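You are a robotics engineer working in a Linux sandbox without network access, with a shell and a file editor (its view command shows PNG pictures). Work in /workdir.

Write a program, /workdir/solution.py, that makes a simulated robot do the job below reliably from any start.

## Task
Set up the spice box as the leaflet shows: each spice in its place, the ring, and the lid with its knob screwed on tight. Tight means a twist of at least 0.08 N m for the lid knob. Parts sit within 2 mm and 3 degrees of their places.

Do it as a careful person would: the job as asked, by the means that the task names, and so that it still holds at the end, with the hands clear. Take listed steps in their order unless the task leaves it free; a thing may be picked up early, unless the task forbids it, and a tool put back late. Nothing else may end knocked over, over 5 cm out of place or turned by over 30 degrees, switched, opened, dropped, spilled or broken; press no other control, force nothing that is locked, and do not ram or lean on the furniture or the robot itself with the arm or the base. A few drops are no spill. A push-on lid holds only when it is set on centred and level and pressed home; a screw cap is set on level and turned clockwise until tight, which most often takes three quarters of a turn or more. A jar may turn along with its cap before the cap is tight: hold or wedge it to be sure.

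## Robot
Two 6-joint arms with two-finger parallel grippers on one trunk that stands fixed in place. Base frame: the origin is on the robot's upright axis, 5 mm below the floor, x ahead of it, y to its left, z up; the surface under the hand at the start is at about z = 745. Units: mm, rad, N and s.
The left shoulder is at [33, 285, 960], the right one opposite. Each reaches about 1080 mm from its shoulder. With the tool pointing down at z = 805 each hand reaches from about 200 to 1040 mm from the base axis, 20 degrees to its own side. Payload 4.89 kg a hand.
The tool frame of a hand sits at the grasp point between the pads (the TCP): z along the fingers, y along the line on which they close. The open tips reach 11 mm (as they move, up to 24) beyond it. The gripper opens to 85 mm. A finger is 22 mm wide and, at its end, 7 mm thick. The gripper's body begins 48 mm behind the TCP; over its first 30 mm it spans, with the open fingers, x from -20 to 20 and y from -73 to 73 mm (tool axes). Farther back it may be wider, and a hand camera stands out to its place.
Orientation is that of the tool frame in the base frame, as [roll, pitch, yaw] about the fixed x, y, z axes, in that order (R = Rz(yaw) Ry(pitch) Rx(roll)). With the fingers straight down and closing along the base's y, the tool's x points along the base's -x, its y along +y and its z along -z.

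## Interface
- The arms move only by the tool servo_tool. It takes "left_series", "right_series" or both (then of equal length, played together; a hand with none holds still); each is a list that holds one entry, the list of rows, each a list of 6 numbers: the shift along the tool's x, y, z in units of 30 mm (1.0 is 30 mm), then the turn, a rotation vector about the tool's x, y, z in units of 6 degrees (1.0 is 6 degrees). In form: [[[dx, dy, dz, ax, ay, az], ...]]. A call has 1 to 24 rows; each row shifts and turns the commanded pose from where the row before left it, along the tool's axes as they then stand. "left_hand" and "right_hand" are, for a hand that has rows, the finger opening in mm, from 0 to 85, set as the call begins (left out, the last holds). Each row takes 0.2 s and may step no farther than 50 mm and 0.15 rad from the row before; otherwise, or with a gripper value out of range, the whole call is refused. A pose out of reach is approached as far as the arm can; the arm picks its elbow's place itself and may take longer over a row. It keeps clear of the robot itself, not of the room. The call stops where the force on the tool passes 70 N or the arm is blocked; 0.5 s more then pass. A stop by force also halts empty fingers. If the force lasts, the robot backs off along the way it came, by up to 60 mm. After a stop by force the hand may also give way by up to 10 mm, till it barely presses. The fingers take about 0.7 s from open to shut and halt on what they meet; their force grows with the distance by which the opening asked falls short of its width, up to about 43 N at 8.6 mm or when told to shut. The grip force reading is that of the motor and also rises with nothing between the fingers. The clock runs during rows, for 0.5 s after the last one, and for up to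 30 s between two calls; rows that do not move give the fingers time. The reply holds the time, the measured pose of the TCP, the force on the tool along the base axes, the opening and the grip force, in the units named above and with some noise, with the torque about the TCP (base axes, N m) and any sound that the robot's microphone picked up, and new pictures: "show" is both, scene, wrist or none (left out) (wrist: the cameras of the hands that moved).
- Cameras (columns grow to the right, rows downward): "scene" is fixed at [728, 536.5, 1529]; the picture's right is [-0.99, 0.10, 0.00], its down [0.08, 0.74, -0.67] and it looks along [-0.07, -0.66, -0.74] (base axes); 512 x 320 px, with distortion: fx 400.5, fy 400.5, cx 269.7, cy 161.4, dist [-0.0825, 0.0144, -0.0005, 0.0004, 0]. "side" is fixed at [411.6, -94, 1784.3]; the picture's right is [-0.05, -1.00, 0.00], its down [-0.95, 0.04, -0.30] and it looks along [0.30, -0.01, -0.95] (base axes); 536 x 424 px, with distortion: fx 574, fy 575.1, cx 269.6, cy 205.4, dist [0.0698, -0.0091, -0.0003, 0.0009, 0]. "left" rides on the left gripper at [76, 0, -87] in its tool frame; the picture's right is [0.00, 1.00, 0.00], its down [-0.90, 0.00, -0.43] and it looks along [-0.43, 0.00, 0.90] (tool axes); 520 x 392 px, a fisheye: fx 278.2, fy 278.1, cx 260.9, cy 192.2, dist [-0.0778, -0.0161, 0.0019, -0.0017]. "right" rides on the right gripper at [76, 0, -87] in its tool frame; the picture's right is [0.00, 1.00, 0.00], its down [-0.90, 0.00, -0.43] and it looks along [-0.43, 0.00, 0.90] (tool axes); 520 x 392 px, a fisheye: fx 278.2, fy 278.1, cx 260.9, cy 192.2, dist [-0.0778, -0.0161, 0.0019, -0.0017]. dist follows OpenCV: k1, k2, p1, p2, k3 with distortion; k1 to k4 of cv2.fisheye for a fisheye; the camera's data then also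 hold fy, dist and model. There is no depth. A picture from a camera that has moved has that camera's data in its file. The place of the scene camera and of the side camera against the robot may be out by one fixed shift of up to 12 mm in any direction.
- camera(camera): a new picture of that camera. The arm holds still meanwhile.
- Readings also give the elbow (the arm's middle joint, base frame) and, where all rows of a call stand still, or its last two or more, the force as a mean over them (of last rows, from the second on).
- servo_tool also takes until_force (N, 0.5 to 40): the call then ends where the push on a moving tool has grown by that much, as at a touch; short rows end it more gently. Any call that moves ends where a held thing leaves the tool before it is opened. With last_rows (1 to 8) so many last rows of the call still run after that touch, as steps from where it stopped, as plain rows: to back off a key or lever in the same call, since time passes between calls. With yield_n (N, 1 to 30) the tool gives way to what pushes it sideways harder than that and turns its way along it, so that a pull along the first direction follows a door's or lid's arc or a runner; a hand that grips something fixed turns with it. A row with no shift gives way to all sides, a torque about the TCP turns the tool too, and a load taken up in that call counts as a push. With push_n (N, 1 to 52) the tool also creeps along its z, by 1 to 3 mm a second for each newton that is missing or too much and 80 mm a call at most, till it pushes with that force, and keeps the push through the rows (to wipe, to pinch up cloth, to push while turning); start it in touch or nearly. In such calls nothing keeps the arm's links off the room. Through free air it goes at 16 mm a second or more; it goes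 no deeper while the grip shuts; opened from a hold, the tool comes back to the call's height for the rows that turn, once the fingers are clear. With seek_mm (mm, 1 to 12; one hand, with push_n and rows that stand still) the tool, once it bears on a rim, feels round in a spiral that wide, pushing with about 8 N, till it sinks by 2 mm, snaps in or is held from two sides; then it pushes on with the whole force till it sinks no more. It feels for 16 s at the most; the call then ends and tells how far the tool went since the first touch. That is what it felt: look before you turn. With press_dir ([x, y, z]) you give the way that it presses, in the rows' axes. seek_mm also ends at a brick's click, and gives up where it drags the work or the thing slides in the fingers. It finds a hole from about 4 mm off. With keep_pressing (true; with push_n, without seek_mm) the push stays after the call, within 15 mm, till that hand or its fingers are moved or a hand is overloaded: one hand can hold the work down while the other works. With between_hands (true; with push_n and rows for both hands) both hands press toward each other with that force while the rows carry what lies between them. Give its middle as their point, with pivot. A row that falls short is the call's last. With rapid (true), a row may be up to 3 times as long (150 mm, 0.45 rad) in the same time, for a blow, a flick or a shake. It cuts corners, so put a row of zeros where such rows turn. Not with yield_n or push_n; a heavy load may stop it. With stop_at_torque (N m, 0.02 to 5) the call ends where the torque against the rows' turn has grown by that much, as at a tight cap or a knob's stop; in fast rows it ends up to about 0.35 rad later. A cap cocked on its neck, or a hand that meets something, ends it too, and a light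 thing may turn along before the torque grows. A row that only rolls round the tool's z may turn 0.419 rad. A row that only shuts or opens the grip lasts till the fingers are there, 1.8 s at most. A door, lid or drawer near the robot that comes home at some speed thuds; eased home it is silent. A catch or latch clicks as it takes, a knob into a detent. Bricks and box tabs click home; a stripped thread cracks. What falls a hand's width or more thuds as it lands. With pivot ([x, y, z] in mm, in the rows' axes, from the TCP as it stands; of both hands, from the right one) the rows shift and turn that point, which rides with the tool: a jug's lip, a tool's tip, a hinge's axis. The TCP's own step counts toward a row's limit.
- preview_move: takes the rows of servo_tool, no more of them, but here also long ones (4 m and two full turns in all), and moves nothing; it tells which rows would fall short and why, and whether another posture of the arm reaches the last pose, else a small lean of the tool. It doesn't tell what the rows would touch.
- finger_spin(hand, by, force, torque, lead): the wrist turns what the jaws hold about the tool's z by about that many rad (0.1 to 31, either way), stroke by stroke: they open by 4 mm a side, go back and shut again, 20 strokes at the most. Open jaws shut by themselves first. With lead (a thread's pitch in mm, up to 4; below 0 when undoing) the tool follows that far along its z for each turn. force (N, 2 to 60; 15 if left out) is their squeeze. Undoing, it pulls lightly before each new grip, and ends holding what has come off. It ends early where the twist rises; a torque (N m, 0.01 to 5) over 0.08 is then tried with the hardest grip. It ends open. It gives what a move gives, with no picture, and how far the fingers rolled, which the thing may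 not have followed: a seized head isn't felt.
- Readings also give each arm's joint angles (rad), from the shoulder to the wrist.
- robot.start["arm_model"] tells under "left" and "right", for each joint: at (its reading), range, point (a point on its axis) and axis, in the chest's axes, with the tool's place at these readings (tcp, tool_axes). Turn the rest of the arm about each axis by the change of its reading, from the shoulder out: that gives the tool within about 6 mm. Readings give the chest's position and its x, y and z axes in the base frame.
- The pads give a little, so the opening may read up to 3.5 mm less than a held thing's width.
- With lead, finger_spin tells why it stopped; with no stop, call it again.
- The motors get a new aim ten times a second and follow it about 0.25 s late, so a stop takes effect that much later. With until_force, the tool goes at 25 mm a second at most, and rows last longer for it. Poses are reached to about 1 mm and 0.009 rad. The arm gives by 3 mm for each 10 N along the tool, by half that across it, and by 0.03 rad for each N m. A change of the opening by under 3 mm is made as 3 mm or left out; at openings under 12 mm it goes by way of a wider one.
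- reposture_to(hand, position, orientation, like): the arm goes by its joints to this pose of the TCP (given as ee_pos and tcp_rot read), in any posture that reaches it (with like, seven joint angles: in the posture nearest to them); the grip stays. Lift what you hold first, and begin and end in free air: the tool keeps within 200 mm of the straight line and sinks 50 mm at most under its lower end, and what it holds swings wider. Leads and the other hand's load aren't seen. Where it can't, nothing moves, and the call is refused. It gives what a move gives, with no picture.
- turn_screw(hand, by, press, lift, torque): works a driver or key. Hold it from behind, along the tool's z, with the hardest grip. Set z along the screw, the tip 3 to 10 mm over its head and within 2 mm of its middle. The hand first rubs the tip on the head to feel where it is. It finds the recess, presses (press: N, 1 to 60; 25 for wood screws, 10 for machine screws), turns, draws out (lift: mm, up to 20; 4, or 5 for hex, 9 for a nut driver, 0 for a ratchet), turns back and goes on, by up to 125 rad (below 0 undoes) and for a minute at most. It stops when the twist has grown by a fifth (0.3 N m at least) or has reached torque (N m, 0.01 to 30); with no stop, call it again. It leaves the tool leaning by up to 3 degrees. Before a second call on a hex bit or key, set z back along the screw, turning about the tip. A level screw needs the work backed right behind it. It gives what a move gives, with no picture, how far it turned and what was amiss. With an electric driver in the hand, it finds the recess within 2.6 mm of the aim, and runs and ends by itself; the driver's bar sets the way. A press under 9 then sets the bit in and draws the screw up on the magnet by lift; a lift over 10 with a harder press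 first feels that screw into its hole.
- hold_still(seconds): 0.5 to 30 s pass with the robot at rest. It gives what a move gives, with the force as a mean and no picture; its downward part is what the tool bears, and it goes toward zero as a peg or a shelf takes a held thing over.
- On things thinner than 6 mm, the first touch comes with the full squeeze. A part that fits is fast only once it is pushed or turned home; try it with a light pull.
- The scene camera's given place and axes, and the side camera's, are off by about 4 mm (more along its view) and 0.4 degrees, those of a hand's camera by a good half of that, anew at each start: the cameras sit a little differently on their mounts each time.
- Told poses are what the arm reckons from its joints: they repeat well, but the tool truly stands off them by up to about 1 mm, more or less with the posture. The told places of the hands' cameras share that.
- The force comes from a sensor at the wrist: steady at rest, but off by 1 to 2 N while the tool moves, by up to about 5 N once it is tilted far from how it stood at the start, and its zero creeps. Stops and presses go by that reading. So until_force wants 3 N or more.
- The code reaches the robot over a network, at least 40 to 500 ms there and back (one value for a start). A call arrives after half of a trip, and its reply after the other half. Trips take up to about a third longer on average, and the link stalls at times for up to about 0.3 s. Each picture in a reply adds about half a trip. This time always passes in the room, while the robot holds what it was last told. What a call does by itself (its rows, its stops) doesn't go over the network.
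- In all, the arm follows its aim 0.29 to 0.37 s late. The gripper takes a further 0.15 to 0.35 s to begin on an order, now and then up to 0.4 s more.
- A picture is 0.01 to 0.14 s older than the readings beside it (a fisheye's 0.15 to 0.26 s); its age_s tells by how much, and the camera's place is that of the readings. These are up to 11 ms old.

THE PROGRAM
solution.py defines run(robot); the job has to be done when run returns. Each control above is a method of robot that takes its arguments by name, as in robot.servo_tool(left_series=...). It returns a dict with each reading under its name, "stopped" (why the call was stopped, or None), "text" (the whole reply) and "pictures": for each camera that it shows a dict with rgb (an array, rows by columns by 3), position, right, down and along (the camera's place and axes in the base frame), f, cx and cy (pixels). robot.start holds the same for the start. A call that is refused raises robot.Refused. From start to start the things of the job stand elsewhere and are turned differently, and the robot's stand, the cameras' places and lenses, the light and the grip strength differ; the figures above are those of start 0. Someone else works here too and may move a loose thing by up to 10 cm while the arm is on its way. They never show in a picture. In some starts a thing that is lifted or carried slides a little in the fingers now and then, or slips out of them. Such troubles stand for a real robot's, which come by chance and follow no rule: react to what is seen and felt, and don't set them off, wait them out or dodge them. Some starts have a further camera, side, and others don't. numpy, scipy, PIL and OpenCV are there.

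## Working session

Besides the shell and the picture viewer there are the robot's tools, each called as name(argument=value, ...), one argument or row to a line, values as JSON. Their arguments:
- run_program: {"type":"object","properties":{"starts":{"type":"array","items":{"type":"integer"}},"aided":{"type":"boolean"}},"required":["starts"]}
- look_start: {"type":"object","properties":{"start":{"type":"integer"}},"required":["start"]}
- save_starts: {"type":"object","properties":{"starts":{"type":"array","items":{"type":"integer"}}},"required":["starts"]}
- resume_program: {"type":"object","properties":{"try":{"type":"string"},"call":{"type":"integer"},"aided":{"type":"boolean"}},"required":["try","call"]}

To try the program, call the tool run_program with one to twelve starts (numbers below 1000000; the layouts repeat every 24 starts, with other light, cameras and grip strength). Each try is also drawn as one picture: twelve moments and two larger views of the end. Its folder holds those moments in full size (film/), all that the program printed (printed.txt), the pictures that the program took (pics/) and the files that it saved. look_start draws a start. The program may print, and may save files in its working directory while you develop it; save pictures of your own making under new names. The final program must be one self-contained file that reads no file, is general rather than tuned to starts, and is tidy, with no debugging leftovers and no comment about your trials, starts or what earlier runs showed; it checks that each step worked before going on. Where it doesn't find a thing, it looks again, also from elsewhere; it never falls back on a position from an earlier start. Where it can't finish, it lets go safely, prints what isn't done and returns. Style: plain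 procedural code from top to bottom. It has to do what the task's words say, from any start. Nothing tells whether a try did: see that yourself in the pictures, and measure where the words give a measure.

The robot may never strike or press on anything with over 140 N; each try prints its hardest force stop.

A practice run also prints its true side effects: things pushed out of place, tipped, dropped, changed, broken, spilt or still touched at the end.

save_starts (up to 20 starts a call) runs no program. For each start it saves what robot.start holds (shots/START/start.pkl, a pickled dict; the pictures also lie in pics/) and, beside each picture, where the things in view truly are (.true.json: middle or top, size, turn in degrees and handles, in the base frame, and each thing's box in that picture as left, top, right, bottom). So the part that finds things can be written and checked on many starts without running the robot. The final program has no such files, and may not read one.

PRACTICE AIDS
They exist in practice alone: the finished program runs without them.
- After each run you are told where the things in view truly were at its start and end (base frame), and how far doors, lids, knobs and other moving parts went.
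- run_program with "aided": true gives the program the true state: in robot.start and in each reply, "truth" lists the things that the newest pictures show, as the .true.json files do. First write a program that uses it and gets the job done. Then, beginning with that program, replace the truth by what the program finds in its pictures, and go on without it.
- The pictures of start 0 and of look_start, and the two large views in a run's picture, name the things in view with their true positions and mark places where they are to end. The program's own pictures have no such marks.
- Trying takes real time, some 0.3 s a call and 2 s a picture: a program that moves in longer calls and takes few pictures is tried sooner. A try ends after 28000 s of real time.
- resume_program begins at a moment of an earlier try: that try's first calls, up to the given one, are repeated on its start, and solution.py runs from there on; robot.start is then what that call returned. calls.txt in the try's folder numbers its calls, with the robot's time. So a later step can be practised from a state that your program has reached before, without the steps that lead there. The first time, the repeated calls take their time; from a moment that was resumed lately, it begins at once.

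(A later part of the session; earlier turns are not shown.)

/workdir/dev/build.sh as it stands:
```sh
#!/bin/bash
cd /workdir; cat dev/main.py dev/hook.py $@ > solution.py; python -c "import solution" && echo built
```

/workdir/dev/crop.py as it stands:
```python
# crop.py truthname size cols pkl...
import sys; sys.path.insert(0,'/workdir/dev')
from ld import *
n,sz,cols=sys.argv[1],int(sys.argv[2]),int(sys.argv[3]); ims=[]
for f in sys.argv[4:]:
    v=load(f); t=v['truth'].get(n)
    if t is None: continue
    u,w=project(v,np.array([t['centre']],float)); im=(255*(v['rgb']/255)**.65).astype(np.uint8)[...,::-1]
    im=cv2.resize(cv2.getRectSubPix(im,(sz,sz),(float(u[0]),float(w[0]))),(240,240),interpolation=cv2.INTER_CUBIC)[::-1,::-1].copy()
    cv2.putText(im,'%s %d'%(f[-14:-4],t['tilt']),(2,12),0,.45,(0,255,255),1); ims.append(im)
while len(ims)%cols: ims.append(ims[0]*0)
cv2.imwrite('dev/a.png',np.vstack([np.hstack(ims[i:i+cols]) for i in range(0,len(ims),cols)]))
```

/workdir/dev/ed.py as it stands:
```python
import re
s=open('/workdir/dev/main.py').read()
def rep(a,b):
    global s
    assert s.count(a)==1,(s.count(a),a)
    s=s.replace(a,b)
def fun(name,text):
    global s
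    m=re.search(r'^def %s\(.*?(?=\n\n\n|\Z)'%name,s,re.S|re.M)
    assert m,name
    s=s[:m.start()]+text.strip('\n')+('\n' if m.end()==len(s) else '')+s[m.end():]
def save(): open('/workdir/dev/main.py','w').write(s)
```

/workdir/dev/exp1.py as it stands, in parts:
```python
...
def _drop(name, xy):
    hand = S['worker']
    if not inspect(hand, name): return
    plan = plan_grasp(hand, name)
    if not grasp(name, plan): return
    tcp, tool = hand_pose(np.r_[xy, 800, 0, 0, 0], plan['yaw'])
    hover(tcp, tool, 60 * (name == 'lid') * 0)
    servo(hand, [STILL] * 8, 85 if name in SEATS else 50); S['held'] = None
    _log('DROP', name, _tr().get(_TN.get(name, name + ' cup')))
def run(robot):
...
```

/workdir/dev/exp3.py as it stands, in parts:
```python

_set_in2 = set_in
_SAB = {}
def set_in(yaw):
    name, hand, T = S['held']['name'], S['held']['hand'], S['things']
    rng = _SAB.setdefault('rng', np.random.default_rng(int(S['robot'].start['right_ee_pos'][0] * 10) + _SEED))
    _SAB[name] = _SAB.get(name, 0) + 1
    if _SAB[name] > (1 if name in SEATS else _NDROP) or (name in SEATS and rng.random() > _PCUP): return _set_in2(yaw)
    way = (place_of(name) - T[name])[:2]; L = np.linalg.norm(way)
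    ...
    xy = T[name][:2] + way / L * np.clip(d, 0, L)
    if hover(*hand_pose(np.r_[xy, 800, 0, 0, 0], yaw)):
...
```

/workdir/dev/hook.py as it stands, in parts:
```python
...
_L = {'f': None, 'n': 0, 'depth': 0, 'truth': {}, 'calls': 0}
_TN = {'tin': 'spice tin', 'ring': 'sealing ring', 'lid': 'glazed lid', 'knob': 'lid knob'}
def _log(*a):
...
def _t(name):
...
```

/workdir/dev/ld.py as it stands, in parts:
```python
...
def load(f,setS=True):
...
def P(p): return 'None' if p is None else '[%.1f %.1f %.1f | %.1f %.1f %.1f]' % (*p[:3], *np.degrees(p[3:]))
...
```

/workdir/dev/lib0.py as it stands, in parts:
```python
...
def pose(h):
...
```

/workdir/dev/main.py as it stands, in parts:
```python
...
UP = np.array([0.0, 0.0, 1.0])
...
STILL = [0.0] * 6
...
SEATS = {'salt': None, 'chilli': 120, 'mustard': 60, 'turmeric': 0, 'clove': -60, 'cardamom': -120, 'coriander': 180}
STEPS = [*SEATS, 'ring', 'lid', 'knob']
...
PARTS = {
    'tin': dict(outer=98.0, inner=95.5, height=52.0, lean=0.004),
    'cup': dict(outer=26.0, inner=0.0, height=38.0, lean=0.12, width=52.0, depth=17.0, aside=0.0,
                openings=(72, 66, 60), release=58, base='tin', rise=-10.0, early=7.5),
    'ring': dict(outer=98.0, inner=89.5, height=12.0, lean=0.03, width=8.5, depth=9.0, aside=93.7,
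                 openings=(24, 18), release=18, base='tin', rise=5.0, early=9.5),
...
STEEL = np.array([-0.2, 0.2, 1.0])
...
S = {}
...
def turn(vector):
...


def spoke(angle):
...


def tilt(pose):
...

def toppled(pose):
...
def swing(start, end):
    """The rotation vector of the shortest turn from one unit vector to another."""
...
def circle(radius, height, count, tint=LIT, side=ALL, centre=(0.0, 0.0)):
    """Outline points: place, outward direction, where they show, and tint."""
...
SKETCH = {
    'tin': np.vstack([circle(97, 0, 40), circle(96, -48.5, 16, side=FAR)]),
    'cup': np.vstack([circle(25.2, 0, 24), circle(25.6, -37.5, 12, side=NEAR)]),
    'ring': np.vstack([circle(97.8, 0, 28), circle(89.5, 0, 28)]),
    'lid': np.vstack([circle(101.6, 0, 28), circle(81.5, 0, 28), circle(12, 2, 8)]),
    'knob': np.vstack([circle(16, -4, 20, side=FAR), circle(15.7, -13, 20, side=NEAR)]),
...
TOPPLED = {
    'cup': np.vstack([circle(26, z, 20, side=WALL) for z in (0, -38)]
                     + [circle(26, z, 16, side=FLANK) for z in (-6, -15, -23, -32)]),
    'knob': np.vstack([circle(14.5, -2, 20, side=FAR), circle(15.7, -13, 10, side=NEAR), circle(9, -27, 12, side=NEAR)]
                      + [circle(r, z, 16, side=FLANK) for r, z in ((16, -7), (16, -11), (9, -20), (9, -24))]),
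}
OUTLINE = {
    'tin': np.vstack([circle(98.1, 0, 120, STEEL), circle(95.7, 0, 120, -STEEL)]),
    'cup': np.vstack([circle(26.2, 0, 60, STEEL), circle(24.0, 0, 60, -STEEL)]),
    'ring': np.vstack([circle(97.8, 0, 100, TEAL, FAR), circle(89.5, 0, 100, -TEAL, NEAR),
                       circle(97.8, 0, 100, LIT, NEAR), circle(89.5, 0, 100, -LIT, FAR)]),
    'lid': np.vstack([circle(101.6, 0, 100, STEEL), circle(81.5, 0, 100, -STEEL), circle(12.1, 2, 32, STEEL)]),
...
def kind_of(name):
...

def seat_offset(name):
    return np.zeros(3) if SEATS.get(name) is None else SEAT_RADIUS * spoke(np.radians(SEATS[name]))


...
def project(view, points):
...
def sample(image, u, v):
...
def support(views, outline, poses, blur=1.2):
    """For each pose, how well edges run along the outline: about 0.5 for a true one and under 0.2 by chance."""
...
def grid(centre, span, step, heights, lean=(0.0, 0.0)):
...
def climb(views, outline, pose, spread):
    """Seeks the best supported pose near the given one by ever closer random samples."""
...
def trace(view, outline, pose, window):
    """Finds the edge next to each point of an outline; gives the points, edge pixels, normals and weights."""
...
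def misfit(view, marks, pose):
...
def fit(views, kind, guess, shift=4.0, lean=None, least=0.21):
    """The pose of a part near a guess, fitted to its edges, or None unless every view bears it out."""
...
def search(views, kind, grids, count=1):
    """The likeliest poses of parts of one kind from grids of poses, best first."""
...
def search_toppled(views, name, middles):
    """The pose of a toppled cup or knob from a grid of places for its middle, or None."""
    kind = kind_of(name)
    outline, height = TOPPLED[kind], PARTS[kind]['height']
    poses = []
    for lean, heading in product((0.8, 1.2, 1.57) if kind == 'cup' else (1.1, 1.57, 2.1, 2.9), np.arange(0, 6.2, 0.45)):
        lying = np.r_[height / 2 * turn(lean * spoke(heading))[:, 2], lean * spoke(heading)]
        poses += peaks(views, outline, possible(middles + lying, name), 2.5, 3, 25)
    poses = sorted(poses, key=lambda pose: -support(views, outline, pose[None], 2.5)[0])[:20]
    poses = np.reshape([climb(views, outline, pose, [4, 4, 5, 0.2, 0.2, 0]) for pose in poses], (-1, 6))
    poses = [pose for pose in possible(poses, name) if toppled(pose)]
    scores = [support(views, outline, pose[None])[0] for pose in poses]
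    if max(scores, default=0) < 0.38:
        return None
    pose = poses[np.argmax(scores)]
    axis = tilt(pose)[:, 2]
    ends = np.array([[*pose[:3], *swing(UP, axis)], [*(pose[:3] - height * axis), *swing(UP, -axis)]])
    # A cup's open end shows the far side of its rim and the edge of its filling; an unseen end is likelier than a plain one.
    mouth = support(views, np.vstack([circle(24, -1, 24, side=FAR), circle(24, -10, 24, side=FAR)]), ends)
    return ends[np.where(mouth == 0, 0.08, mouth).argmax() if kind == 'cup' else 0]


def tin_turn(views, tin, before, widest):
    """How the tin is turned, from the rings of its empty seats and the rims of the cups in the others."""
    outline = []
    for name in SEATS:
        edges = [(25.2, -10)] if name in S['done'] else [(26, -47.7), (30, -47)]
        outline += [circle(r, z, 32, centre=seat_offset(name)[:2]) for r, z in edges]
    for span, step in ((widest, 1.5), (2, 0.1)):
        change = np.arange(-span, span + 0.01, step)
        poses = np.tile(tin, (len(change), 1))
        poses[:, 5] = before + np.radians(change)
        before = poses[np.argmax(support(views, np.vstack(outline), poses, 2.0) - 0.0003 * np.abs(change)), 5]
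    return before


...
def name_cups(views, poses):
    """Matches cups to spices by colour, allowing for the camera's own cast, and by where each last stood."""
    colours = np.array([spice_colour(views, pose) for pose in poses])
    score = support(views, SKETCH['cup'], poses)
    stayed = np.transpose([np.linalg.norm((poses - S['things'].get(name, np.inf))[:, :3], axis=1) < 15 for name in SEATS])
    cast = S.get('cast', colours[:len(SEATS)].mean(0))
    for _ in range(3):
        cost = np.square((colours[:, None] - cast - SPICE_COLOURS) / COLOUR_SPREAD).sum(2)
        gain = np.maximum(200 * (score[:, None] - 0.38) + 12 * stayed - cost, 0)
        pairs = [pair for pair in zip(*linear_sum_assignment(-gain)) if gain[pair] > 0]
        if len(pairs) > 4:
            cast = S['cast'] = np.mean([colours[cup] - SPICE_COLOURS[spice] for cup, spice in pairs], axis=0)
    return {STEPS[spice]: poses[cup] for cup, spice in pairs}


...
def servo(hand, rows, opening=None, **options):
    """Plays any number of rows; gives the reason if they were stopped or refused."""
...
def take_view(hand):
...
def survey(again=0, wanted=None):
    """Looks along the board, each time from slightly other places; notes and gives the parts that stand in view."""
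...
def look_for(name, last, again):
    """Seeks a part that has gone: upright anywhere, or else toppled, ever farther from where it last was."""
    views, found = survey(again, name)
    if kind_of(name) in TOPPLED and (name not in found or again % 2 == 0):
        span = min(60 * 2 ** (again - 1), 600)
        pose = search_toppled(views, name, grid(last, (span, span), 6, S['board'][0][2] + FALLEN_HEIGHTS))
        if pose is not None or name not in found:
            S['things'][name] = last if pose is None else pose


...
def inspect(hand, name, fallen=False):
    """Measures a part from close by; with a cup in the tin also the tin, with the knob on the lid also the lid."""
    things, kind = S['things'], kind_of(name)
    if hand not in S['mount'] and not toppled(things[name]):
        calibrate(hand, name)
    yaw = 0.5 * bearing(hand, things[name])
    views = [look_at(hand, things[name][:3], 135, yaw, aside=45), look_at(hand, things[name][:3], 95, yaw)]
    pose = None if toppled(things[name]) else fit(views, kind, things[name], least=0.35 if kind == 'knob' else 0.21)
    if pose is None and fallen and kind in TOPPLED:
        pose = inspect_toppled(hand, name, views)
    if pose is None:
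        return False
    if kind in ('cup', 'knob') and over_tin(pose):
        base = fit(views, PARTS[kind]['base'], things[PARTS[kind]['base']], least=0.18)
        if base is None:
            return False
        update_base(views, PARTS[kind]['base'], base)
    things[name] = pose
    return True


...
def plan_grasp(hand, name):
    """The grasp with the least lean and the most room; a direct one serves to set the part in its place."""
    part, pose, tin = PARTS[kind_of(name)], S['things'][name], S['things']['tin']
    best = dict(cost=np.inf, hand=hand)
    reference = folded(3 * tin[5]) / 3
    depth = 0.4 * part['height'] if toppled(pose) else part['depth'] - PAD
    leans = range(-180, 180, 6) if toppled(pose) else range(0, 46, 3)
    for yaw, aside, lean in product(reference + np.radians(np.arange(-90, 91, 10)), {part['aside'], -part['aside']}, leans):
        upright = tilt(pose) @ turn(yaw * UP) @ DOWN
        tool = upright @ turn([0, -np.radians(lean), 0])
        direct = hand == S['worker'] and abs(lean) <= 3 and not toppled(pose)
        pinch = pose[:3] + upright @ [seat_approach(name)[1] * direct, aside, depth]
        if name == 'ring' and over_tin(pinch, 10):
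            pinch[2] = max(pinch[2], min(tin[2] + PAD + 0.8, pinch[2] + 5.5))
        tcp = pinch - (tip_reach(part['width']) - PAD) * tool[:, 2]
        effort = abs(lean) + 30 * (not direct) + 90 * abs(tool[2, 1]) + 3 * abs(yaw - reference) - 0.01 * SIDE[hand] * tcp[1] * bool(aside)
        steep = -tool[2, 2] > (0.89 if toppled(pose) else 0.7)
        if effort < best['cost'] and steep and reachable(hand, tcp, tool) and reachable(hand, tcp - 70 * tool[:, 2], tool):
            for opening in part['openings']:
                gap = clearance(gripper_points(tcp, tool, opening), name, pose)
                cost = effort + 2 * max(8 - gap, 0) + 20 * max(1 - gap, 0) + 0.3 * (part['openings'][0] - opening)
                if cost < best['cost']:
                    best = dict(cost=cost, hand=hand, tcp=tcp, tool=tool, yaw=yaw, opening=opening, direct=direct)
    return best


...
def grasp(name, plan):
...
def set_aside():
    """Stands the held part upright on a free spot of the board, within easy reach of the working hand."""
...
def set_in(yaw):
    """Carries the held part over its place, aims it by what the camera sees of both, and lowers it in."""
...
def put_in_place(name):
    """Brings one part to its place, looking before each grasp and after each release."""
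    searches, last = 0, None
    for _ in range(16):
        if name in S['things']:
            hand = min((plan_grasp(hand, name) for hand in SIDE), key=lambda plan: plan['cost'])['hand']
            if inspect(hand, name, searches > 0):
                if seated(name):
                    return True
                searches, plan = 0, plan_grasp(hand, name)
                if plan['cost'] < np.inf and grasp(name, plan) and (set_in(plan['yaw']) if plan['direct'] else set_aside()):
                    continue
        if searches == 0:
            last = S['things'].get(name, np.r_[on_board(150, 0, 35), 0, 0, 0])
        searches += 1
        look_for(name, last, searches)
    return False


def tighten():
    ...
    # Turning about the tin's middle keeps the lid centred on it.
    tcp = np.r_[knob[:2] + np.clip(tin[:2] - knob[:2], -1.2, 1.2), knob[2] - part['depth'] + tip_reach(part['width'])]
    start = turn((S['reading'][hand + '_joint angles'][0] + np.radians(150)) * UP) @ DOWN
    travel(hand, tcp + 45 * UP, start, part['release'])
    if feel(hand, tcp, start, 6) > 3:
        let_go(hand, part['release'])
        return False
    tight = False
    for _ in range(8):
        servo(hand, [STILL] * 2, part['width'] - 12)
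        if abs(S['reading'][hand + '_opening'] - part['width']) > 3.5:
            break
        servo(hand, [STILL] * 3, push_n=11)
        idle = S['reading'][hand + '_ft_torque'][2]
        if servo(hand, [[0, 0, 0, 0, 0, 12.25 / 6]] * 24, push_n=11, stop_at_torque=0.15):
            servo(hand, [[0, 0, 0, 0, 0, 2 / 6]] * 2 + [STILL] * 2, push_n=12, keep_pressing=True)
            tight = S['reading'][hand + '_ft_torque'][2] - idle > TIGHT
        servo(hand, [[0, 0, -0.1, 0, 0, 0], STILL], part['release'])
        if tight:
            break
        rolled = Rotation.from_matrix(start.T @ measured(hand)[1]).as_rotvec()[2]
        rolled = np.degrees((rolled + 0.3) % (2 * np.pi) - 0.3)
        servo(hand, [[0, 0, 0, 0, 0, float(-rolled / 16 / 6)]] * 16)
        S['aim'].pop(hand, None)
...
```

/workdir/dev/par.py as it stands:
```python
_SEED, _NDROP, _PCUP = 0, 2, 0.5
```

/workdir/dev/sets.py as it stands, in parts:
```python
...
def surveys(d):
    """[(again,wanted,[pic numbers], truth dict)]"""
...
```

View /workdir/dev/a.png

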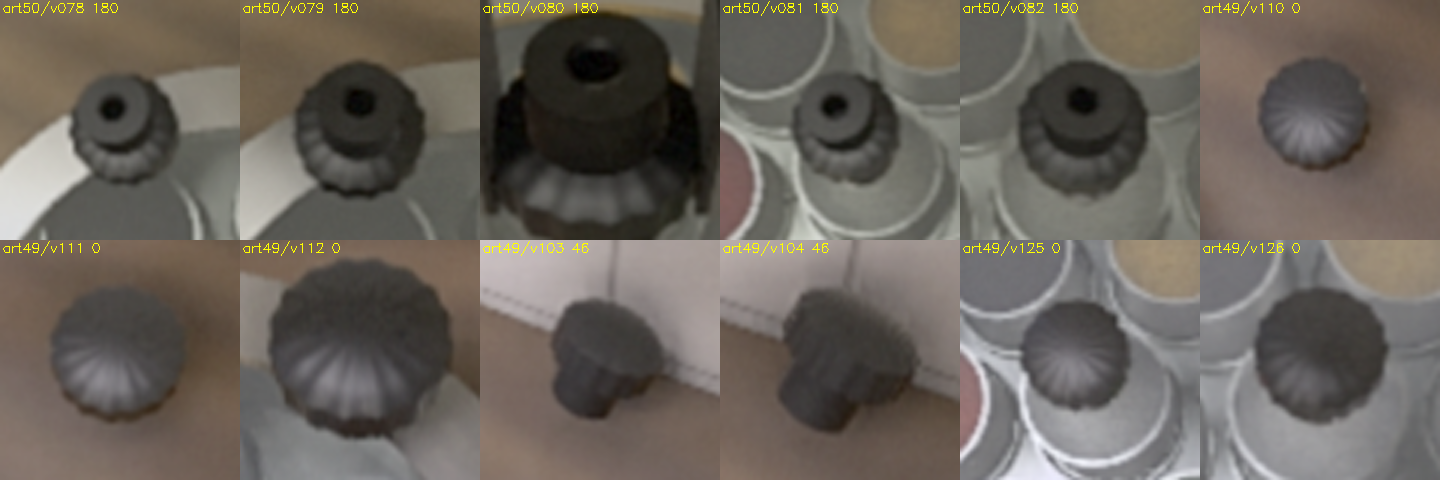

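```bash
cd /workdir && cat > dev/p4.py <<'EOF'
from ed import *
rep('''def seat_offset(name):''','''def flipped(kind, pose):
    """The pose of a part that fills the same room with its ends swapped."""
    axis = tilt(pose)[:, 2]
    return np.r_[pose[:3] - PARTS[kind]['height'] * axis, swing(UP, [1e-3, 0, 0] - axis)]


def seat_offset(name):''')
rep('''    axis = tilt(pose)[:, 2]
    ends = np.array([[*pose[:3], *swing(UP, axis)], [*(pose[:3] - height * axis), *swing(UP, -axis)]])
''','''    ends = np.array([pose, flipped(kind, pose)])
''')
rep("    if max(scores, default=0) < 0.38:","    if max(scores, default=0) < (0.39 if kind == 'cup' else 0.45):")
rep("        steep = -tool[2, 2] > (0.89 if toppled(pose) else 0.7)\n","        steep = -tool[2, 2] > (0.89 if abs(upright[2, 2]) < 0.85 else 0.7) and tool[1, 1] > -0.6\n")
rep("""                searches, plan = 0, plan_grasp(hand, name)
                if plan['cost'] < np.inf and grasp(name, plan) and (set_in(plan['yaw']) if plan['direct'] else set_aside()):
                    continue
""","""                plan = plan_grasp(hand, name)
                if plan['cost'] < np.inf and grasp(name, plan):
                    searches = 0
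                    if set_in(plan['yaw']) if plan['direct'] else set_aside():
                        continue
""")
rep("span = min(60 * 2 ** (again - 1), 600)","span = min(80 * 2 ** (again - 1), 600)")
rep("""    for _ in range(8):
        servo(hand, [STILL] * 2, part['width'] - 12)""","""    for push in (11, 11, 11, 14, 18, 22, 22, 22):
        servo(hand, [STILL] * 2, part['width'] - 12)""")
rep("[STILL] * 3, push_n=11)","[STILL] * 3, push_n=push)")
rep("* 24, push_n=11,","* 24, push_n=push,")
rep("push_n=12, keep","push_n=push + 1, keep")
save()
EOF
cd dev && python p4.py && cd .. && cat > dev/exp4.py <<'EOF'

def assemble():
    survey(); T = S['things']; hand = S['worker']
    for name in ('salt', 'mustard', 'clove', 'coriander', 'knob'):
        for k in range(2):
            if not inspect(hand, name, k > 0): break
            if k == 0: T[name][3:5] = 0
            T[name] = flipped(kind_of(name), T[name])
            plan = plan_grasp(hand, name)
            if plan['cost'] < np.inf and grasp(name, plan): set_aside()
            take_view(hand); _log('DROP', name, _t(name))
        t = _L['truth'].get(_TN.get(name, name + ' cup'))
        T[name] = np.r_[t['centre'][:2], t['foot_top_z'][1] - 14 * (name == 'knob'), 0, 0, 0]
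        inspect(hand, name)
    survey(1)
EOF
bash dev/build.sh dev/exp4.py
```

```text
built
```

run_program(
  starts=[34,51,54,58],
  aided=true,
)

```text
start 34: the program ran to its end; ended at 636 s after 272 calls; force stops 0; side effects: none; picture: runs/019_start34/film.png
truly, at the start (base frame, mm): spice tin middle [678.0, -89.0, 776.0], turned -90.0 degrees; salt cup middle [847.0, 135.0, 769.0], turned 90.0 degrees; turmeric cup middle [846.0, -35.0, 769.0], turned 90.0 degrees; mustard cup middle [844.0, -290.0, 769.0], turned 90.0 degrees; chilli cup middle [848.0, 220.0, 769.0], turned 90.0 degrees; coriander cup middle [878.0, -418.0, 769.0], turned 109.0 degrees; cardamom cup middle [847.0, 50.0, 769.0], turned 90.0 degrees; clove cup middle [830.0, -177.0, 769.0], turned -173.0 degrees; sealing ring middle [657.0, 188.0, 756.0], turned 37.0 degrees; glazed lid middle [676.0, -354.0, 767.0], turned 89.0 degrees; lid knob middle [824.0, -107.0, 764.0], turned -80.0 degrees; napkin middle [781.0, 399.0, 766.0], its own corners [[904.0, 357.0, 741.0], [782.0, 387.0, 741.0], [715.0, 344.0, 741.0], [808.0, 501.0, 743.0]], 20% lying open; spice board middle [730.0, -89.0, 745.0], turned -90.0 degrees; pump cover middle [571.0, 616.0, 753.0], turned 90.0 degrees
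truly, at the end (base frame, mm): spice tin middle [678.0, -89.0, 776.0], turned -90.0 degrees; salt cup middle [747.0, 83.0, 769.0], turned -133.0 degrees; turmeric cup middle [846.0, -35.0, 769.0], turned 90.0 degrees; mustard cup middle [811.0, -253.0, 769.0], turned 152.0 degrees; chilli cup middle [848.0, 220.0, 769.0], turned 90.0 degrees; coriander cup middle [856.0, -389.0, 769.0], turned 22.0 degrees; cardamom cup middle [847.0, 50.0, 769.0], turned 90.0 degrees; clove cup middle [638.0, 156.0, 769.0], turned -16.0 degrees; sealing ring middle [656.0, 189.0, 756.0], turned 37.0 degrees; glazed lid middle [677.0, -354.0, 767.0], turned 89.0 degrees; lid knob middle [584.0, 43.0, 764.0], turned 162.0 degrees; pump impeller middle [486.0, 617.0, 756.0], turned 110.0 degrees; pump cover middle [571.0, 616.0, 753.0], turned 90.0 degrees; bearing ring middle [656.0, 615.0, 745.0], turned 90.0 degrees; napkin middle [781.0, 399.0, 766.0], its own corners [[904.0, 357.0, 741.0], [782.0, 387.0, 741.0], [715.0, 344.0, 741.0], [808.0, 501.0, 743.0]], 20% lying open
Not done: salt, chilli, mustard, turmeric, clove, cardamom, coriander, ring, lid, knob

start 51: the program ran to its end; ended at 513 s after 247 calls; force stops 0; side effects: none; picture: runs/019_start51/film.png
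truly, at the start (base frame, mm): spice tin middle [660.0, -141.0, 773.0], turned -97.0 degrees; salt cup middle [854.0, 62.0, 766.0], turned 83.0 degrees; turmeric cup middle [833.0, -107.0, 766.0], turned 83.0 degrees; mustard cup middle [801.0, -360.0, 766.0], turned 83.0 degrees; chilli cup middle [925.0, 148.0, 763.0], turned 175.0 degrees; coriander cup middle [791.0, -444.0, 766.0], turned 83.0 degrees; cardamom cup middle [843.0, -22.0, 766.0], turned 83.0 degrees; clove cup middle [788.0, -268.0, 766.0], turned -4.0 degrees; sealing ring middle [662.0, 131.0, 753.0], turned 1.0 degrees; glazed lid middle [631.0, -379.0, 763.0], turned 83.0 degrees; lid knob middle [811.0, -203.0, 760.0], turned -100.0 degrees; spice board middle [712.0, -147.0, 742.0], turned -97.0 degrees; napkin middle [818.0, 332.0, 762.0], its own corners [[936.0, 276.0, 737.0], [818.0, 320.0, 737.0], [747.0, 285.0, 737.0], [857.0, 430.0, 739.0]], 20% lying open
truly, at the end (base frame, mm): spice tin middle [660.0, -141.0, 773.0], turned -97.0 degrees; salt cup middle [736.0, 23.0, 773.0], turned -172.0 degrees; turmeric cup middle [833.0, -107.0, 766.0], turned 83.0 degrees; mustard cup middle [643.0, 133.0, 766.0], turned 170.0 degrees; chilli cup middle [925.0, 148.0, 763.0], turned 175.0 degrees; coriander cup middle [800.0, -455.0, 766.0], turned 68.0 degrees; cardamom cup middle [843.0, -22.0, 766.0], turned 83.0 degrees; clove cup middle [817.0, -344.0, 773.0], turned 59.0 degrees; sealing ring middle [662.0, 131.0, 753.0], turned 1.0 degrees; glazed lid middle [631.0, -379.0, 763.0], turned 83.0 degrees; lid knob middle [730.0, -306.0, 760.0], turned -114.0 degrees; pump impeller middle [550.0, 582.0, 753.0], turned 103.0 degrees; pump cover middle [635.0, 572.0, 750.0], turned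 83.0 degrees; bearing ring middle [719.0, 562.0, 742.0], turned 83.0 degrees
Not done: salt, chilli, mustard, turmeric, clove, cardamom, coriander, ring, lid, knob

start 54: the program ran to its end; ended at 513 s after 245 calls; force stops 0; side effects: none; picture: runs/019_start54/film.png
truly, at the start (base frame, mm): spice tin middle [664.0, -138.0, 774.0], turned -96.0 degrees; salt cup middle [829.0, 67.0, 767.0], turned 159.0 degrees; turmeric cup middle [830.0, -112.0, 767.0], turned -155.0 degrees; mustard cup middle [809.0, -355.0, 767.0], turned 84.0 degrees; chilli cup middle [897.0, 167.0, 767.0], turned -111.0 degrees; coriander cup middle [831.0, -473.0, 767.0], turned 176.0 degrees; cardamom cup middle [845.0, -17.0, 767.0], turned 84.0 degrees; clove cup middle [818.0, -270.0, 767.0], turned 84.0 degrees; sealing ring middle [646.0, 99.0, 754.0], turned 82.0 degrees; glazed lid middle [620.0, -448.0, 765.0], turned -84.0 degrees; lid knob middle [796.0, -202.0, 762.0], turned 19.0 degrees; spice board middle [716.0, -144.0, 743.0], turned -96.0 degrees; napkin middle [814.0, 337.0, 764.0], its own corners [[932.0, 283.0, 739.0], [813.0, 325.0, 739.0], [743.0, 289.0, 739.0], [851.0, 436.0, 741.0]], 20% lying open
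truly, at the end (base frame, mm): spice tin middle [664.0, -138.0, 774.0], turned -96.0 degrees; salt cup middle [767.0, 72.0, 767.0], turned -95.0 degrees; turmeric cup middle [830.0, -112.0, 767.0], turned -155.0 degrees; mustard cup middle [777.0, -355.0, 767.0], turned -132.0 degrees; chilli cup middle [898.0, 167.0, 767.0], turned -111.0 degrees; coriander cup middle [806.0, -453.0, 767.0], turned -36.0 degrees; cardamom cup middle [845.0, -17.0, 767.0], turned 84.0 degrees; clove cup middle [726.0, -270.0, 767.0], turned 83.0 degrees; sealing ring middle [646.0, 99.0, 754.0], turned 82.0 degrees; glazed lid middle [620.0, -448.0, 765.0], turned -84.0 degrees; lid knob middle [574.0, -299.0, 762.0], turned 163.0 degrees; pump impeller middle [541.0, 583.0, 754.0], turned 104.0 degrees; pump cover middle [626.0, 574.0, 751.0], turned 84.0 degrees; bearing ring middle [710.0, 565.0, 743.0], turned 84.0 degrees
Not done: salt, chilli, mustard, turmeric, clove, cardamom, coriander, ring, lid, knob

start 58: the program ran to its end; ended at 600 s after 268 calls; force stops 0; side effects: none; picture: runs/019_start58/film.png
truly, at the start (base frame, mm): spice tin middle [678.0, -89.0, 776.0], turned -90.0 degrees; salt cup middle [847.0, 135.0, 769.0], turned 90.0 degrees; turmeric cup middle [846.0, -35.0, 769.0], turned 90.0 degrees; mustard cup middle [844.0, -290.0, 769.0], turned 90.0 degrees; chilli cup middle [848.0, 220.0, 769.0], turned 90.0 degrees; coriander cup middle [878.0, -418.0, 769.0], turned 109.0 degrees; cardamom cup middle [847.0, 50.0, 769.0], turned 90.0 degrees; clove cup middle [830.0, -177.0, 769.0], turned -173.0 degrees; sealing ring middle [657.0, 189.0, 756.0], turned 37.0 degrees; glazed lid middle [676.0, -354.0, 767.0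], turned 89.0 degrees; lid knob middle [824.0, -107.0, 764.0], turned -80.0 degrees; napkin middle [781.0, 400.0, 766.0], its own corners [[904.0, 357.0, 741.0], [781.0, 388.0, 741.0], [715.0, 345.0, 741.0], [808.0, 501.0, 743.0]], 20% lying open; spice board middle [730.0, -89.0, 745.0], turned -90.0 degrees
truly, at the end (base frame, mm): spice tin middle [678.0, -89.0, 776.0], turned -90.0 degrees; salt cup middle [614.0, 152.0, 769.0], turned -39.0 degrees; turmeric cup middle [846.0, -35.0, 769.0], turned 90.0 degrees; mustard cup middle [809.0, -255.0, 769.0], turned 151.0 degrees; chilli cup middle [848.0, 220.0, 769.0], turned 90.0 degrees; coriander cup middle [852.0, -382.0, 769.0], turned 40.0 degrees; cardamom cup middle [847.0, 50.0, 769.0], turned 90.0 degrees; clove cup middle [825.0, -198.0, 769.0], turned -1.0 degrees; sealing ring middle [657.0, 189.0, 756.0], turned 37.0 degrees; glazed lid middle [676.0, -353.0, 767.0], turned 89.0 degrees; lid knob middle [580.0, -217.0, 764.0], turned -160.0 degrees; pump impeller middle [486.0, 617.0, 756.0], turned 110.0 degrees; pump cover middle [571.0, 616.0, 753.0], turned 90.0 degrees; bearing ring middle [656.0, 616.0, 745.0], turned 90.0 degrees; napkin middle [781.0, 400.0, 766.0], its own corners [[904.0, 357.0, 741.0], [781.0, 388.0, 741.0], [715.0, 345.0, 741.0], [808.0, 501.0, 743.0]], 20% lying open
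Not done: salt, chilli, mustard, turmeric, clove, cardamom, coriander, ring, lid, knob
```

```bash
cd /workdir; for d in runs/019_*; do python dev/sm.py $d; grep -h DROP $d/log.txt | awk '{printf "%s:%s ", $4, $12}'; echo; done
```

```text
34 cViga(DROP)ooigha(DROP)iiga(DROP)ooiga(DROP)iiga(DROP)ooiga(DROP)iiga(DROP)ooiga(DROP)iiga(DROP)ooiga(DROP)iV
salt:90 salt:180 mustard:89 mustard:180 clove:89 clove:180 coriander:89 coriander:180 knob:69 knob:180 
51 cViga(DROP)ooig(slip)A(DROP)Iiga(DROP)ooiga(DROP)iiga(DROP)ooig(slip)A(DROP)Iiga(DROP)ooigha(DROP)iiga(DROP)iga(DROP)IV
salt:89 salt:89 mustard:89 mustard:180 clove:89 clove:89 coriander:89 coriander:180 knob:67 knob:180 
54 cViga(DROP)ooiga(DROP)iiga(DROP)ooiga(DROP)iiG(DROP)oxIiiga(DROP)ooiga(DROP)iiga(DROP)iga(DROP)iV
salt:90 salt:180 mustard:90 mustard:180 clove:0 coriander:89 coriander:180 knob:69 knob:0 
58 cViga(DROP)ooigha(DROP)iiga(DROP)ooiga(DROP)iiga(DROP)ooigha(DROP)iiga(DROP)ooiga(DROP)iiga(DROP)ooiga(DROP)iV
salt:89 salt:180 mustard:89 mustard:180 clove:89 clove:180 coriander:90 coriander:180 knob:69 knob:180 
```

```bash
cd /workdir && cat > dev/insp.py <<'EOF'
import glob,re,pickle
def inspections(pat):
    C=[]
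    for d in sorted(glob.glob(pat)):
        cur=None
        if not glob.glob(d+'/log.txt'): continue
        for l in open(d+'/log.txt'):
            m=re.search(r"inspect \('(\w+)', '(\w+)'\)",l)
            if m: cur=dict(d=d,name=m.group(2),pics=[])
            if 'calibrate ->' in l and cur: cur['pics']=[]
            m=re.search(r' pic (\d+) ',l)
            if m and cur: cur['pics'].append('%s/v%03d.pkl'%(d,int(m.group(1))))
            if 'inspect ->' in l and cur:
                m=re.search(r'inspect -> (\w+) \[(.*?)\] TRUE (\[.*?\]) top (\S+) tilt (\d+)',l)
                if m: cur.update(ok=m.group(1)=='True',pose=[float(x) for x in m.group(2).replace('|','').split()],c=eval(m.group(3)),top=float(m.group(4)),tilt=int(m.group(5))); C.append(cur)
                cur=None
    return C
EOF
python - <<'EOF' > dev/l.txt
import sys; sys.path.insert(0,'dev')
from insp import *
C=inspections('runs/019_*')
u=[c for c in C if c['tilt']>170 and c['name']!='knob']
s=[c for c in C if c['tilt']<5 and c['name']=='salt']
print(*[c['pics'][k%2] for k,c in enumerate(u[:12])],*[c['pics'][k] for c in s[:3] for k in (0,1)])
EOF
python - <<'EOF'
s=open('/workdir/dev/crop.py').read()
s=s.replace("t=v['truth'].get(n)","t=v['truth'].get(n) if n!='near' else min((t for k,t in v['truth'].items() if 'cup' in k or 'knob' in k),key=lambda t:min(np.hypot(*((t['centre']-v['tcp'])@v['tool'])[:2]-[0,a]) for a in (0,45)))")
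open('/workdir/dev/crop.py','w').write(s)
EOF
python dev/crop.py near 110 6 $(cat dev/l.txt)
```

```text
(no output)
```

View /workdir/dev/a.png

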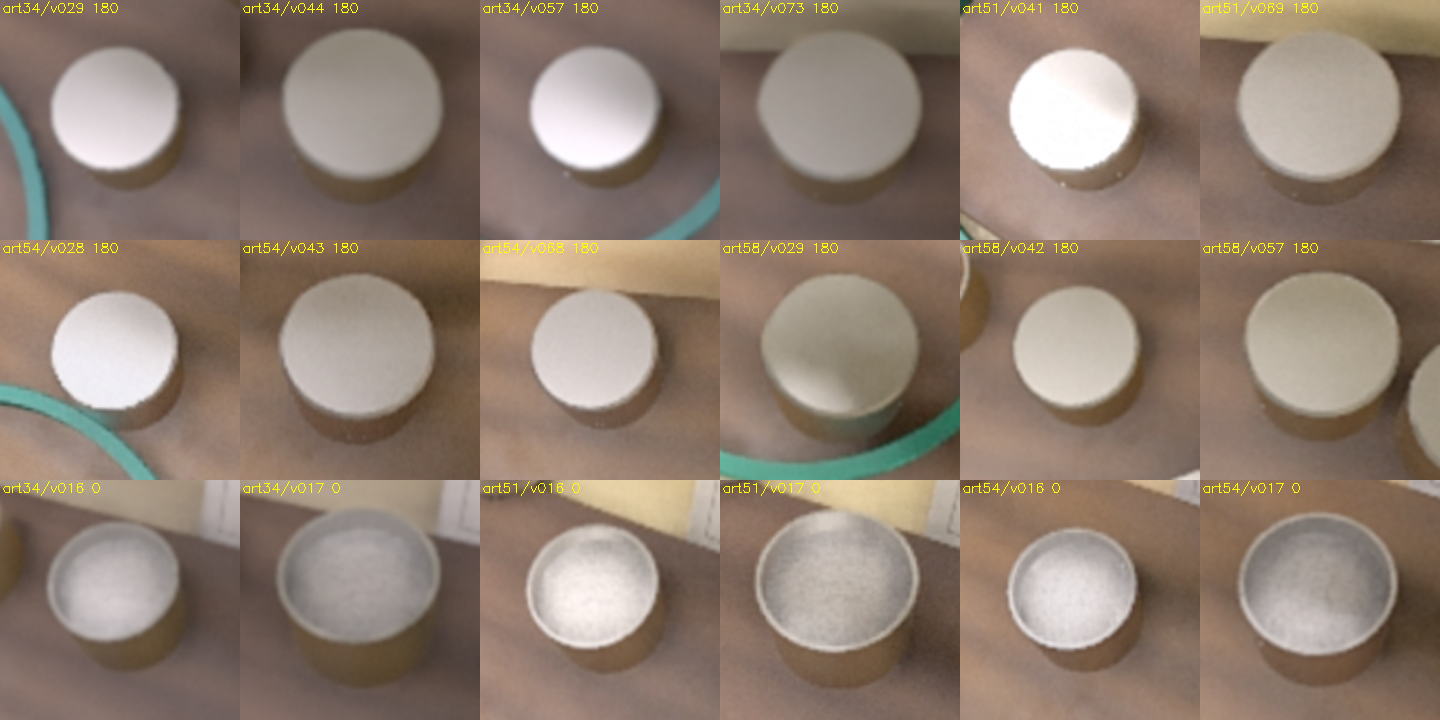

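```bash
cd /workdir && cat > dev/e9.py <<'EOF'
import sys; sys.path.insert(0,'/workdir/dev')
from ld import *
from insp import *
C=inspections('runs/01[1-9]_*')
if sys.argv[1]=='cup':
    R={}
    for c in C:
        if c['name'] in SEATS and c['ok'] and (c['tilt']<25 or c['tilt']>170) and np.hypot(*c['pose'][3:5])<25:
            views=[load(f) for f in c['pics'][:2]]; p=np.r_[c['pose'][:3],np.radians(c['pose'][3:])]
            if np.hypot(*(p[:2]-c['c'][:2]))>10: continue
            rings=np.array([circle(r,0,36)[:,:3] for r in (10,15,19,22)])@tilt(p).T+p[:3]
            a=np.mean([np.log(sample(v['rgb'],*project(v,rings))+8).mean(1) for v in views],0)
            e=support(views,circle(23.3,0,36),p[None],0.6)[0]
            inner=np.mean([np.square(trace(v,circle(24,0,60,-STEEL),p,1.0)[3]).sum()/60 for v in views])
            R.setdefault('down' if c['tilt']>170 else c['name'],[]).append((np.ptp(a,axis=0).max(),e,inner))
    for k,r in R.items(): print(k,len(r),*np.percentile(r,[0,5,50,100],axis=0).T.round(3))
else:
    for c in C:
        if c['name']=='knob':
            views=[load(f) for f in c['pics'][:2]]
            if np.hypot(*(views[1]['tcp']+95*views[1]['tool'][:,2]-c['c'])[:2])>40: continue
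            g=np.r_[c['c'][:2],c['top']-14*(c['tilt']>150)-8*(25<c['tilt']<150),0,0,0]
            p=fit(views,'knob',g,least=0)
            if p is None: continue
            up=climb(views,TOPPLED['knob'],p,[1,1,1,.05,.05,0])
            ly=[climb(views,TOPPLED['knob'],np.r_[p[:3]-8*UP+8*turn(1.2*spoke(h))[:,2],1.2*spoke(h)],[3,3,3,.15,.15,0]) for h in np.arange(0,6.2,.78)]
            h=support(views,circle(3.2,14,16),grid(p,(2,2),1,p[2]+np.arange(-3,4))).max()
            res=np.concatenate([misfit(v,trace(v,OUTLINE['knob'],p,1.5),p) for v in views])
            print(c['pics'][0][5:],c['tilt'],'sk',np.array([support([v],SKETCH['knob'],p[None])[0] for v in views]),'up %.2f lying %.2f hole %.2f inl %.2f'%(support(views,TOPPLED['knob'],up[None])[0],max(support(views,TOPPLED['knob'],q[None])[0] for q in ly if toppled(q)),h,(np.abs(res)<.4).sum()/120))
EOF
export OMP_NUM_THREADS=1 OPENBLAS_NUM_THREADS=1; python dev/e9.py cup > dev/o1.txt & python dev/e9.py knob > dev/o2.txt; wait; cat dev/o1.txt; awk '$2>20' dev/o2.txt; awk '$2<=20' dev/o2.txt | wc -l;  awk '$2<=20' dev/o2.txt | tr -d '[]' | awk '{print $7-$9, $0}' | sort -n | head -6;  awk '$2<=20' dev/o2.txt | tr -d '[]' | sort -k11 -n | tail -3;  awk '$2<=20' dev/o2.txt | tr -d '[]' | sort -k13 -n | head -3
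```

```text
salt 53 [0.19 0.26 0.32 0.37] [-0.2  -0.15  0.06  0.42] [0.2  0.26 0.55 0.67]
chilli 42 [0.32 0.34 0.4  0.48] [0.61 0.65 0.68 0.74] [0.79 0.8  0.87 0.9 ]
mustard 35 [0.3  0.34 0.47 0.53] [0.59 0.64 0.69 0.72] [0.81 0.81 0.89 0.91]
turmeric 29 [0.3  0.32 0.35 0.38] [0.55 0.56 0.6  0.67] [0.78 0.78 0.85 0.87]
clove 36 [0.27 0.3  0.41 0.51] [0.57 0.61 0.65 0.71] [0.8  0.8  0.88 0.9 ]
cardamom 48 [0.22 0.25 0.3  0.38] [0.51 0.55 0.61 0.67] [0.77 0.78 0.84 0.88]
coriander 34 [0.28 0.3  0.38 0.42] [0.32 0.32 0.46 0.6 ] [0.7  0.71 0.8  0.87]
down 13 [0.01 0.01 0.02 0.11] [-0.11 -0.1  -0.07  0.02] [0.   0.   0.03 0.12]
016_start50/v068.pkl 179 sk [0.5  0.54] up 0.46 lying 0.52 hole 0.64 inl 0.70
016_start50/v078.pkl 180 sk [0.48 0.54] up 0.50 lying 0.53 hole 0.67 inl 0.82
016_start50/v081.pkl 180 sk [0.47 0.56] up 0.44 lying 0.53 hole 0.67 inl 0.62
016_start50/v092.pkl 69 sk [0.32 0.38] up 0.38 lying 0.63 hole 0.21 inl 0.25
018_start49/v103.pkl 46 sk [0.33 0.28] up 0.26 lying 0.58 hole 0.16 inl 0.41
019_start34/v078.pkl 69 sk [0.34 0.38] up 0.34 lying 0.60 hole 0.19 inl 0.42
019_start34/v086.pkl 180 sk [0.38 0.38] up 0.39 lying 0.40 hole 0.68 inl 0.62
019_start51/v074.pkl 67 sk [0.42 0.39] up 0.33 lying 0.58 hole 0.15 inl 0.33
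019_start51/v078.pkl 180 sk [0.43 0.34] up 0.41 lying 0.40 hole 0.69 inl 0.59
019_start54/v074.pkl 69 sk [0.45 0.4 ] up 0.38 lying 0.61 hole 0.15 inl 0.27
019_start58/v077.pkl 69 sk [0.44 0.33] up 0.36 lying 0.60 hole 0.15 inl 0.36
019_start58/v085.pkl 180 sk [0.43 0.36] up 0.41 lying 0.42 hole 0.67 inl 0.58
45
-0.05 012_start49/v087.pkl 0 sk 0.55 0.57 up 0.48 lying 0.53 hole 0.17 inl 0.74
-0.05 012_start54/v073.pkl 0 sk 0.53 0.55 up 0.48 lying 0.53 hole 0.16 inl 0.64
-0.05 017_start54/v081.pkl 0 sk 0.54 0.55 up 0.47 lying 0.52 hole 0.17 inl 0.64
-0.05 018_start49/v123.pkl 0 sk 0.54 0.57 up 0.47 lying 0.52 hole 0.16 inl 0.80
-0.04 016_start50/v102.pkl 0 sk 0.52 0.55 up 0.46 lying 0.50 hole 0.19 inl 0.64
-0.03 012_start48/v108.pkl 0 sk 0.56 0.52 up 0.48 lying 0.51 hole 0.14 inl 0.80
018_start49/v129.pkl 0 sk 0.56 0.58 up 0.51 lying 0.54 hole 0.19 inl 0.94
012_start48/v112.pkl 0 sk 0.56 0.56 up 0.51 lying 0.52 hole 0.20 inl 0.90
019_start54/v078.pkl 0 sk 0.5 0.5 up 0.48 lying 0.48 hole 0.21 inl 0.84
012_start53/v090.pkl 0 sk 0.56 0.56 up 0.53 lying 0.53 hole 0.14 inl 0.52
012_start55/v098.pkl 0 sk 0.52 0.53 up 0.51 lying 0.50 hole 0.17 inl 0.62
012_start51/v078.pkl 0 sk 0.52 0.54 up 0.48 lying 0.49 hole 0.16 inl 0.64
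```

```bash
cd /workdir && cat > dev/p5.py <<'EOF'
from ed import *
rep('''def tin_turn(views, tin, before, widest):''','''def check_upright(views, kind, pose):
    """Gives back the upright pose of a cup or the knob, turned over if it stands on its head, or None if it lies."""
    if kind == 'cup':
        # A cup's bottom is evenly bright, its filling grows darker toward the wall.
        rings = np.array([circle(r, 0, 36)[:, :3] for r in (10, 15, 19, 22)]) @ tilt(pose).T + pose[:3]
        shades = np.mean([np.log(sample(view['rgb'], *project(view, rings)) + 8).mean(1) for view in views], axis=0)
        return pose if np.ptp(shades, axis=0).max() > 0.13 else flipped(kind, pose)
    hole = grid(pose, (2, 2), 1, pose[2] + np.arange(11, 18))
    if support(views, circle(3.2, 0, 16), hole).max() > 0.4:
        return flipped(kind, hole.mean(0))
    lying = search_toppled(views, kind, grid(pose, (8, 8), 4, pose[2] - np.array([6, 12])))
    if lying is not None and support(views, TOPPLED[kind], lying[None])[0] > support(views, SKETCH[kind], pose[None])[0] + 0.09:
        return None
    return pose


def tin_turn(views, tin, before, widest):''')
rep("""least=0.35 if kind == 'knob' else 0.21)
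""","""least=0.3 if kind == 'knob' else 0.21)
    if pose is not None and kind in TOPPLED:
        pose = check_upright(views, kind, pose)
""")
save()
EOF
cd dev && python p5.py && cd .. && cat > dev/e10.py <<'EOF'
import sys; sys.path.insert(0,'/workdir/dev')
from ld import *
from insp import *
from collections import Counter
import time
R=Counter();t0=time.time()
for c in inspections('runs/01[1-9]_*'):
    if c['name']=='knob':
        views=[load(f) for f in c['pics'][:2]]
        if np.hypot(*(views[1]['tcp']+95*views[1]['tool'][:,2]-c['c'])[:2])>40: continue
        g=np.r_[c['c'][:2],c['top']-14*(c['tilt']>150)-8*(25<c['tilt']<150),0,0,0]
        p=fit(views,'knob',g,least=0.3)
        if p is not None: p=check_upright(views,'knob',p)
        R[(round(c['tilt']/20)*20,None if p is None else round(np.degrees(np.hypot(*p[3:5]))/20)*20)]+=1
print(R,time.time()-t0)
EOF
cat > dev/e11.py <<'EOF'
# replay surveys through the current survey()
import sys; sys.path.insert(0,'/workdir/dev')
from ld import *
A=pickle.load(open('dev/surveys.pk','rb'))
TN={'ring':'sealing ring','lid':'glazed lid','knob':'lid knob'}
seen={};cast={}
for i,s in enumerate(A):
    seen[s['d']]=seen.get(s['d'],0)+1
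    if seen[s['d']]>int(sys.argv[2]) or int(s['d'][5:8])<int(sys.argv[1]) or not s['truth']: continue
    views=[load('%s/v%03d.pkl'%(s['d'],n)) for n in s['pics']]
    if s['d'] in cast: S['cast']=cast[s['d']]
    it=iter(views); M.look_at=lambda *a,**k: next(it)
    done=set(S['done']); _,found=survey(*s['args']); bad=[]
    if 'cast' in S: cast[s['d']]=S['cast']
    for n in STEPS:
        t=s['truth'].get(TN.get(n,n+' cup'))
        if t is None: continue
        if n in found:
            if np.hypot(*(found[n][:2]-t['centre'][:2]))>14: bad.append('WRONG %s %s %s %d'%(n,P(found[n]),t['centre'],t['tilt']))
        elif n not in done: bad.append('no %s(%d)'%(n,t['tilt']))
    if bad or done!=S['done']: print(i,s['d'][5:],s['args'],*bad,done-S['done'] or '',flush=True)
print('end')
EOF
python dev/sets.py >/dev/null; export OMP_NUM_THREADS=1 OPENBLAS_NUM_THREADS=1; python dev/e10.py & timeout 540 python dev/e11.py 12 4; wait
```

```text
Counter({(0, 0): 45, (180, 180): 6, (60, None): 5, (40, None): 1}) 49.088441371917725
62 013_start54 (0, None) no clove(89) no cardamom(89) 
63 013_start54 (1, None) no clove(89) no cardamom(89) 
65 014_start34 (2, 'salt') no salt(90) 
66 014_start34 (3, 'salt') no salt(90) 
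67 014_start34 (1, 'turmeric') no turmeric(89) 
81 014_start51 (4, 'salt') no salt(87) 
99 014_start52 (1, 'salt') no salt(71) 
101 014_start52 (1, 'mustard') no mustard(89) 
116 014_start54 (1, 'salt') no salt(90) 
117 014_start54 (1, 'turmeric') no turmeric(89) 
118 014_start54 (1, 'cardamom') {'mustard'}
156 019_start34 (1,) WRONG clove [855.0 -388.1 787.0 | -2.2 -2.9 0.0] [638.0, 156.0, 769.0] 180 WRONG coriander [637.9 156.4 785.8 | 0.3 -1.2 0.0] [856.0, -389.0, 769.0] 180 
158 019_start51 (1,) WRONG salt [643.0 132.3 783.9 | -0.2 -1.1 0.0] [736.0, 23.0, 773.0] 89 no mustard(180) no clove(89) 
end
```

```bash
cd /workdir && cat > dev/p6.py <<'EOF'
from ed import *
rep("+ 12 * stayed - cost, 0)","+ 12 * stayed - np.minimum(cost, 22), 0)")
save()
EOF
cd dev && python p6.py && cd .. && cp dev/main.py dev/main_v4.py && echo "_SEED, _NDROP, _PCUP = 1, 1, 0.6" > dev/par.py; bash dev/build.sh dev/exp3.py dev/par.py
```

```text
built
```

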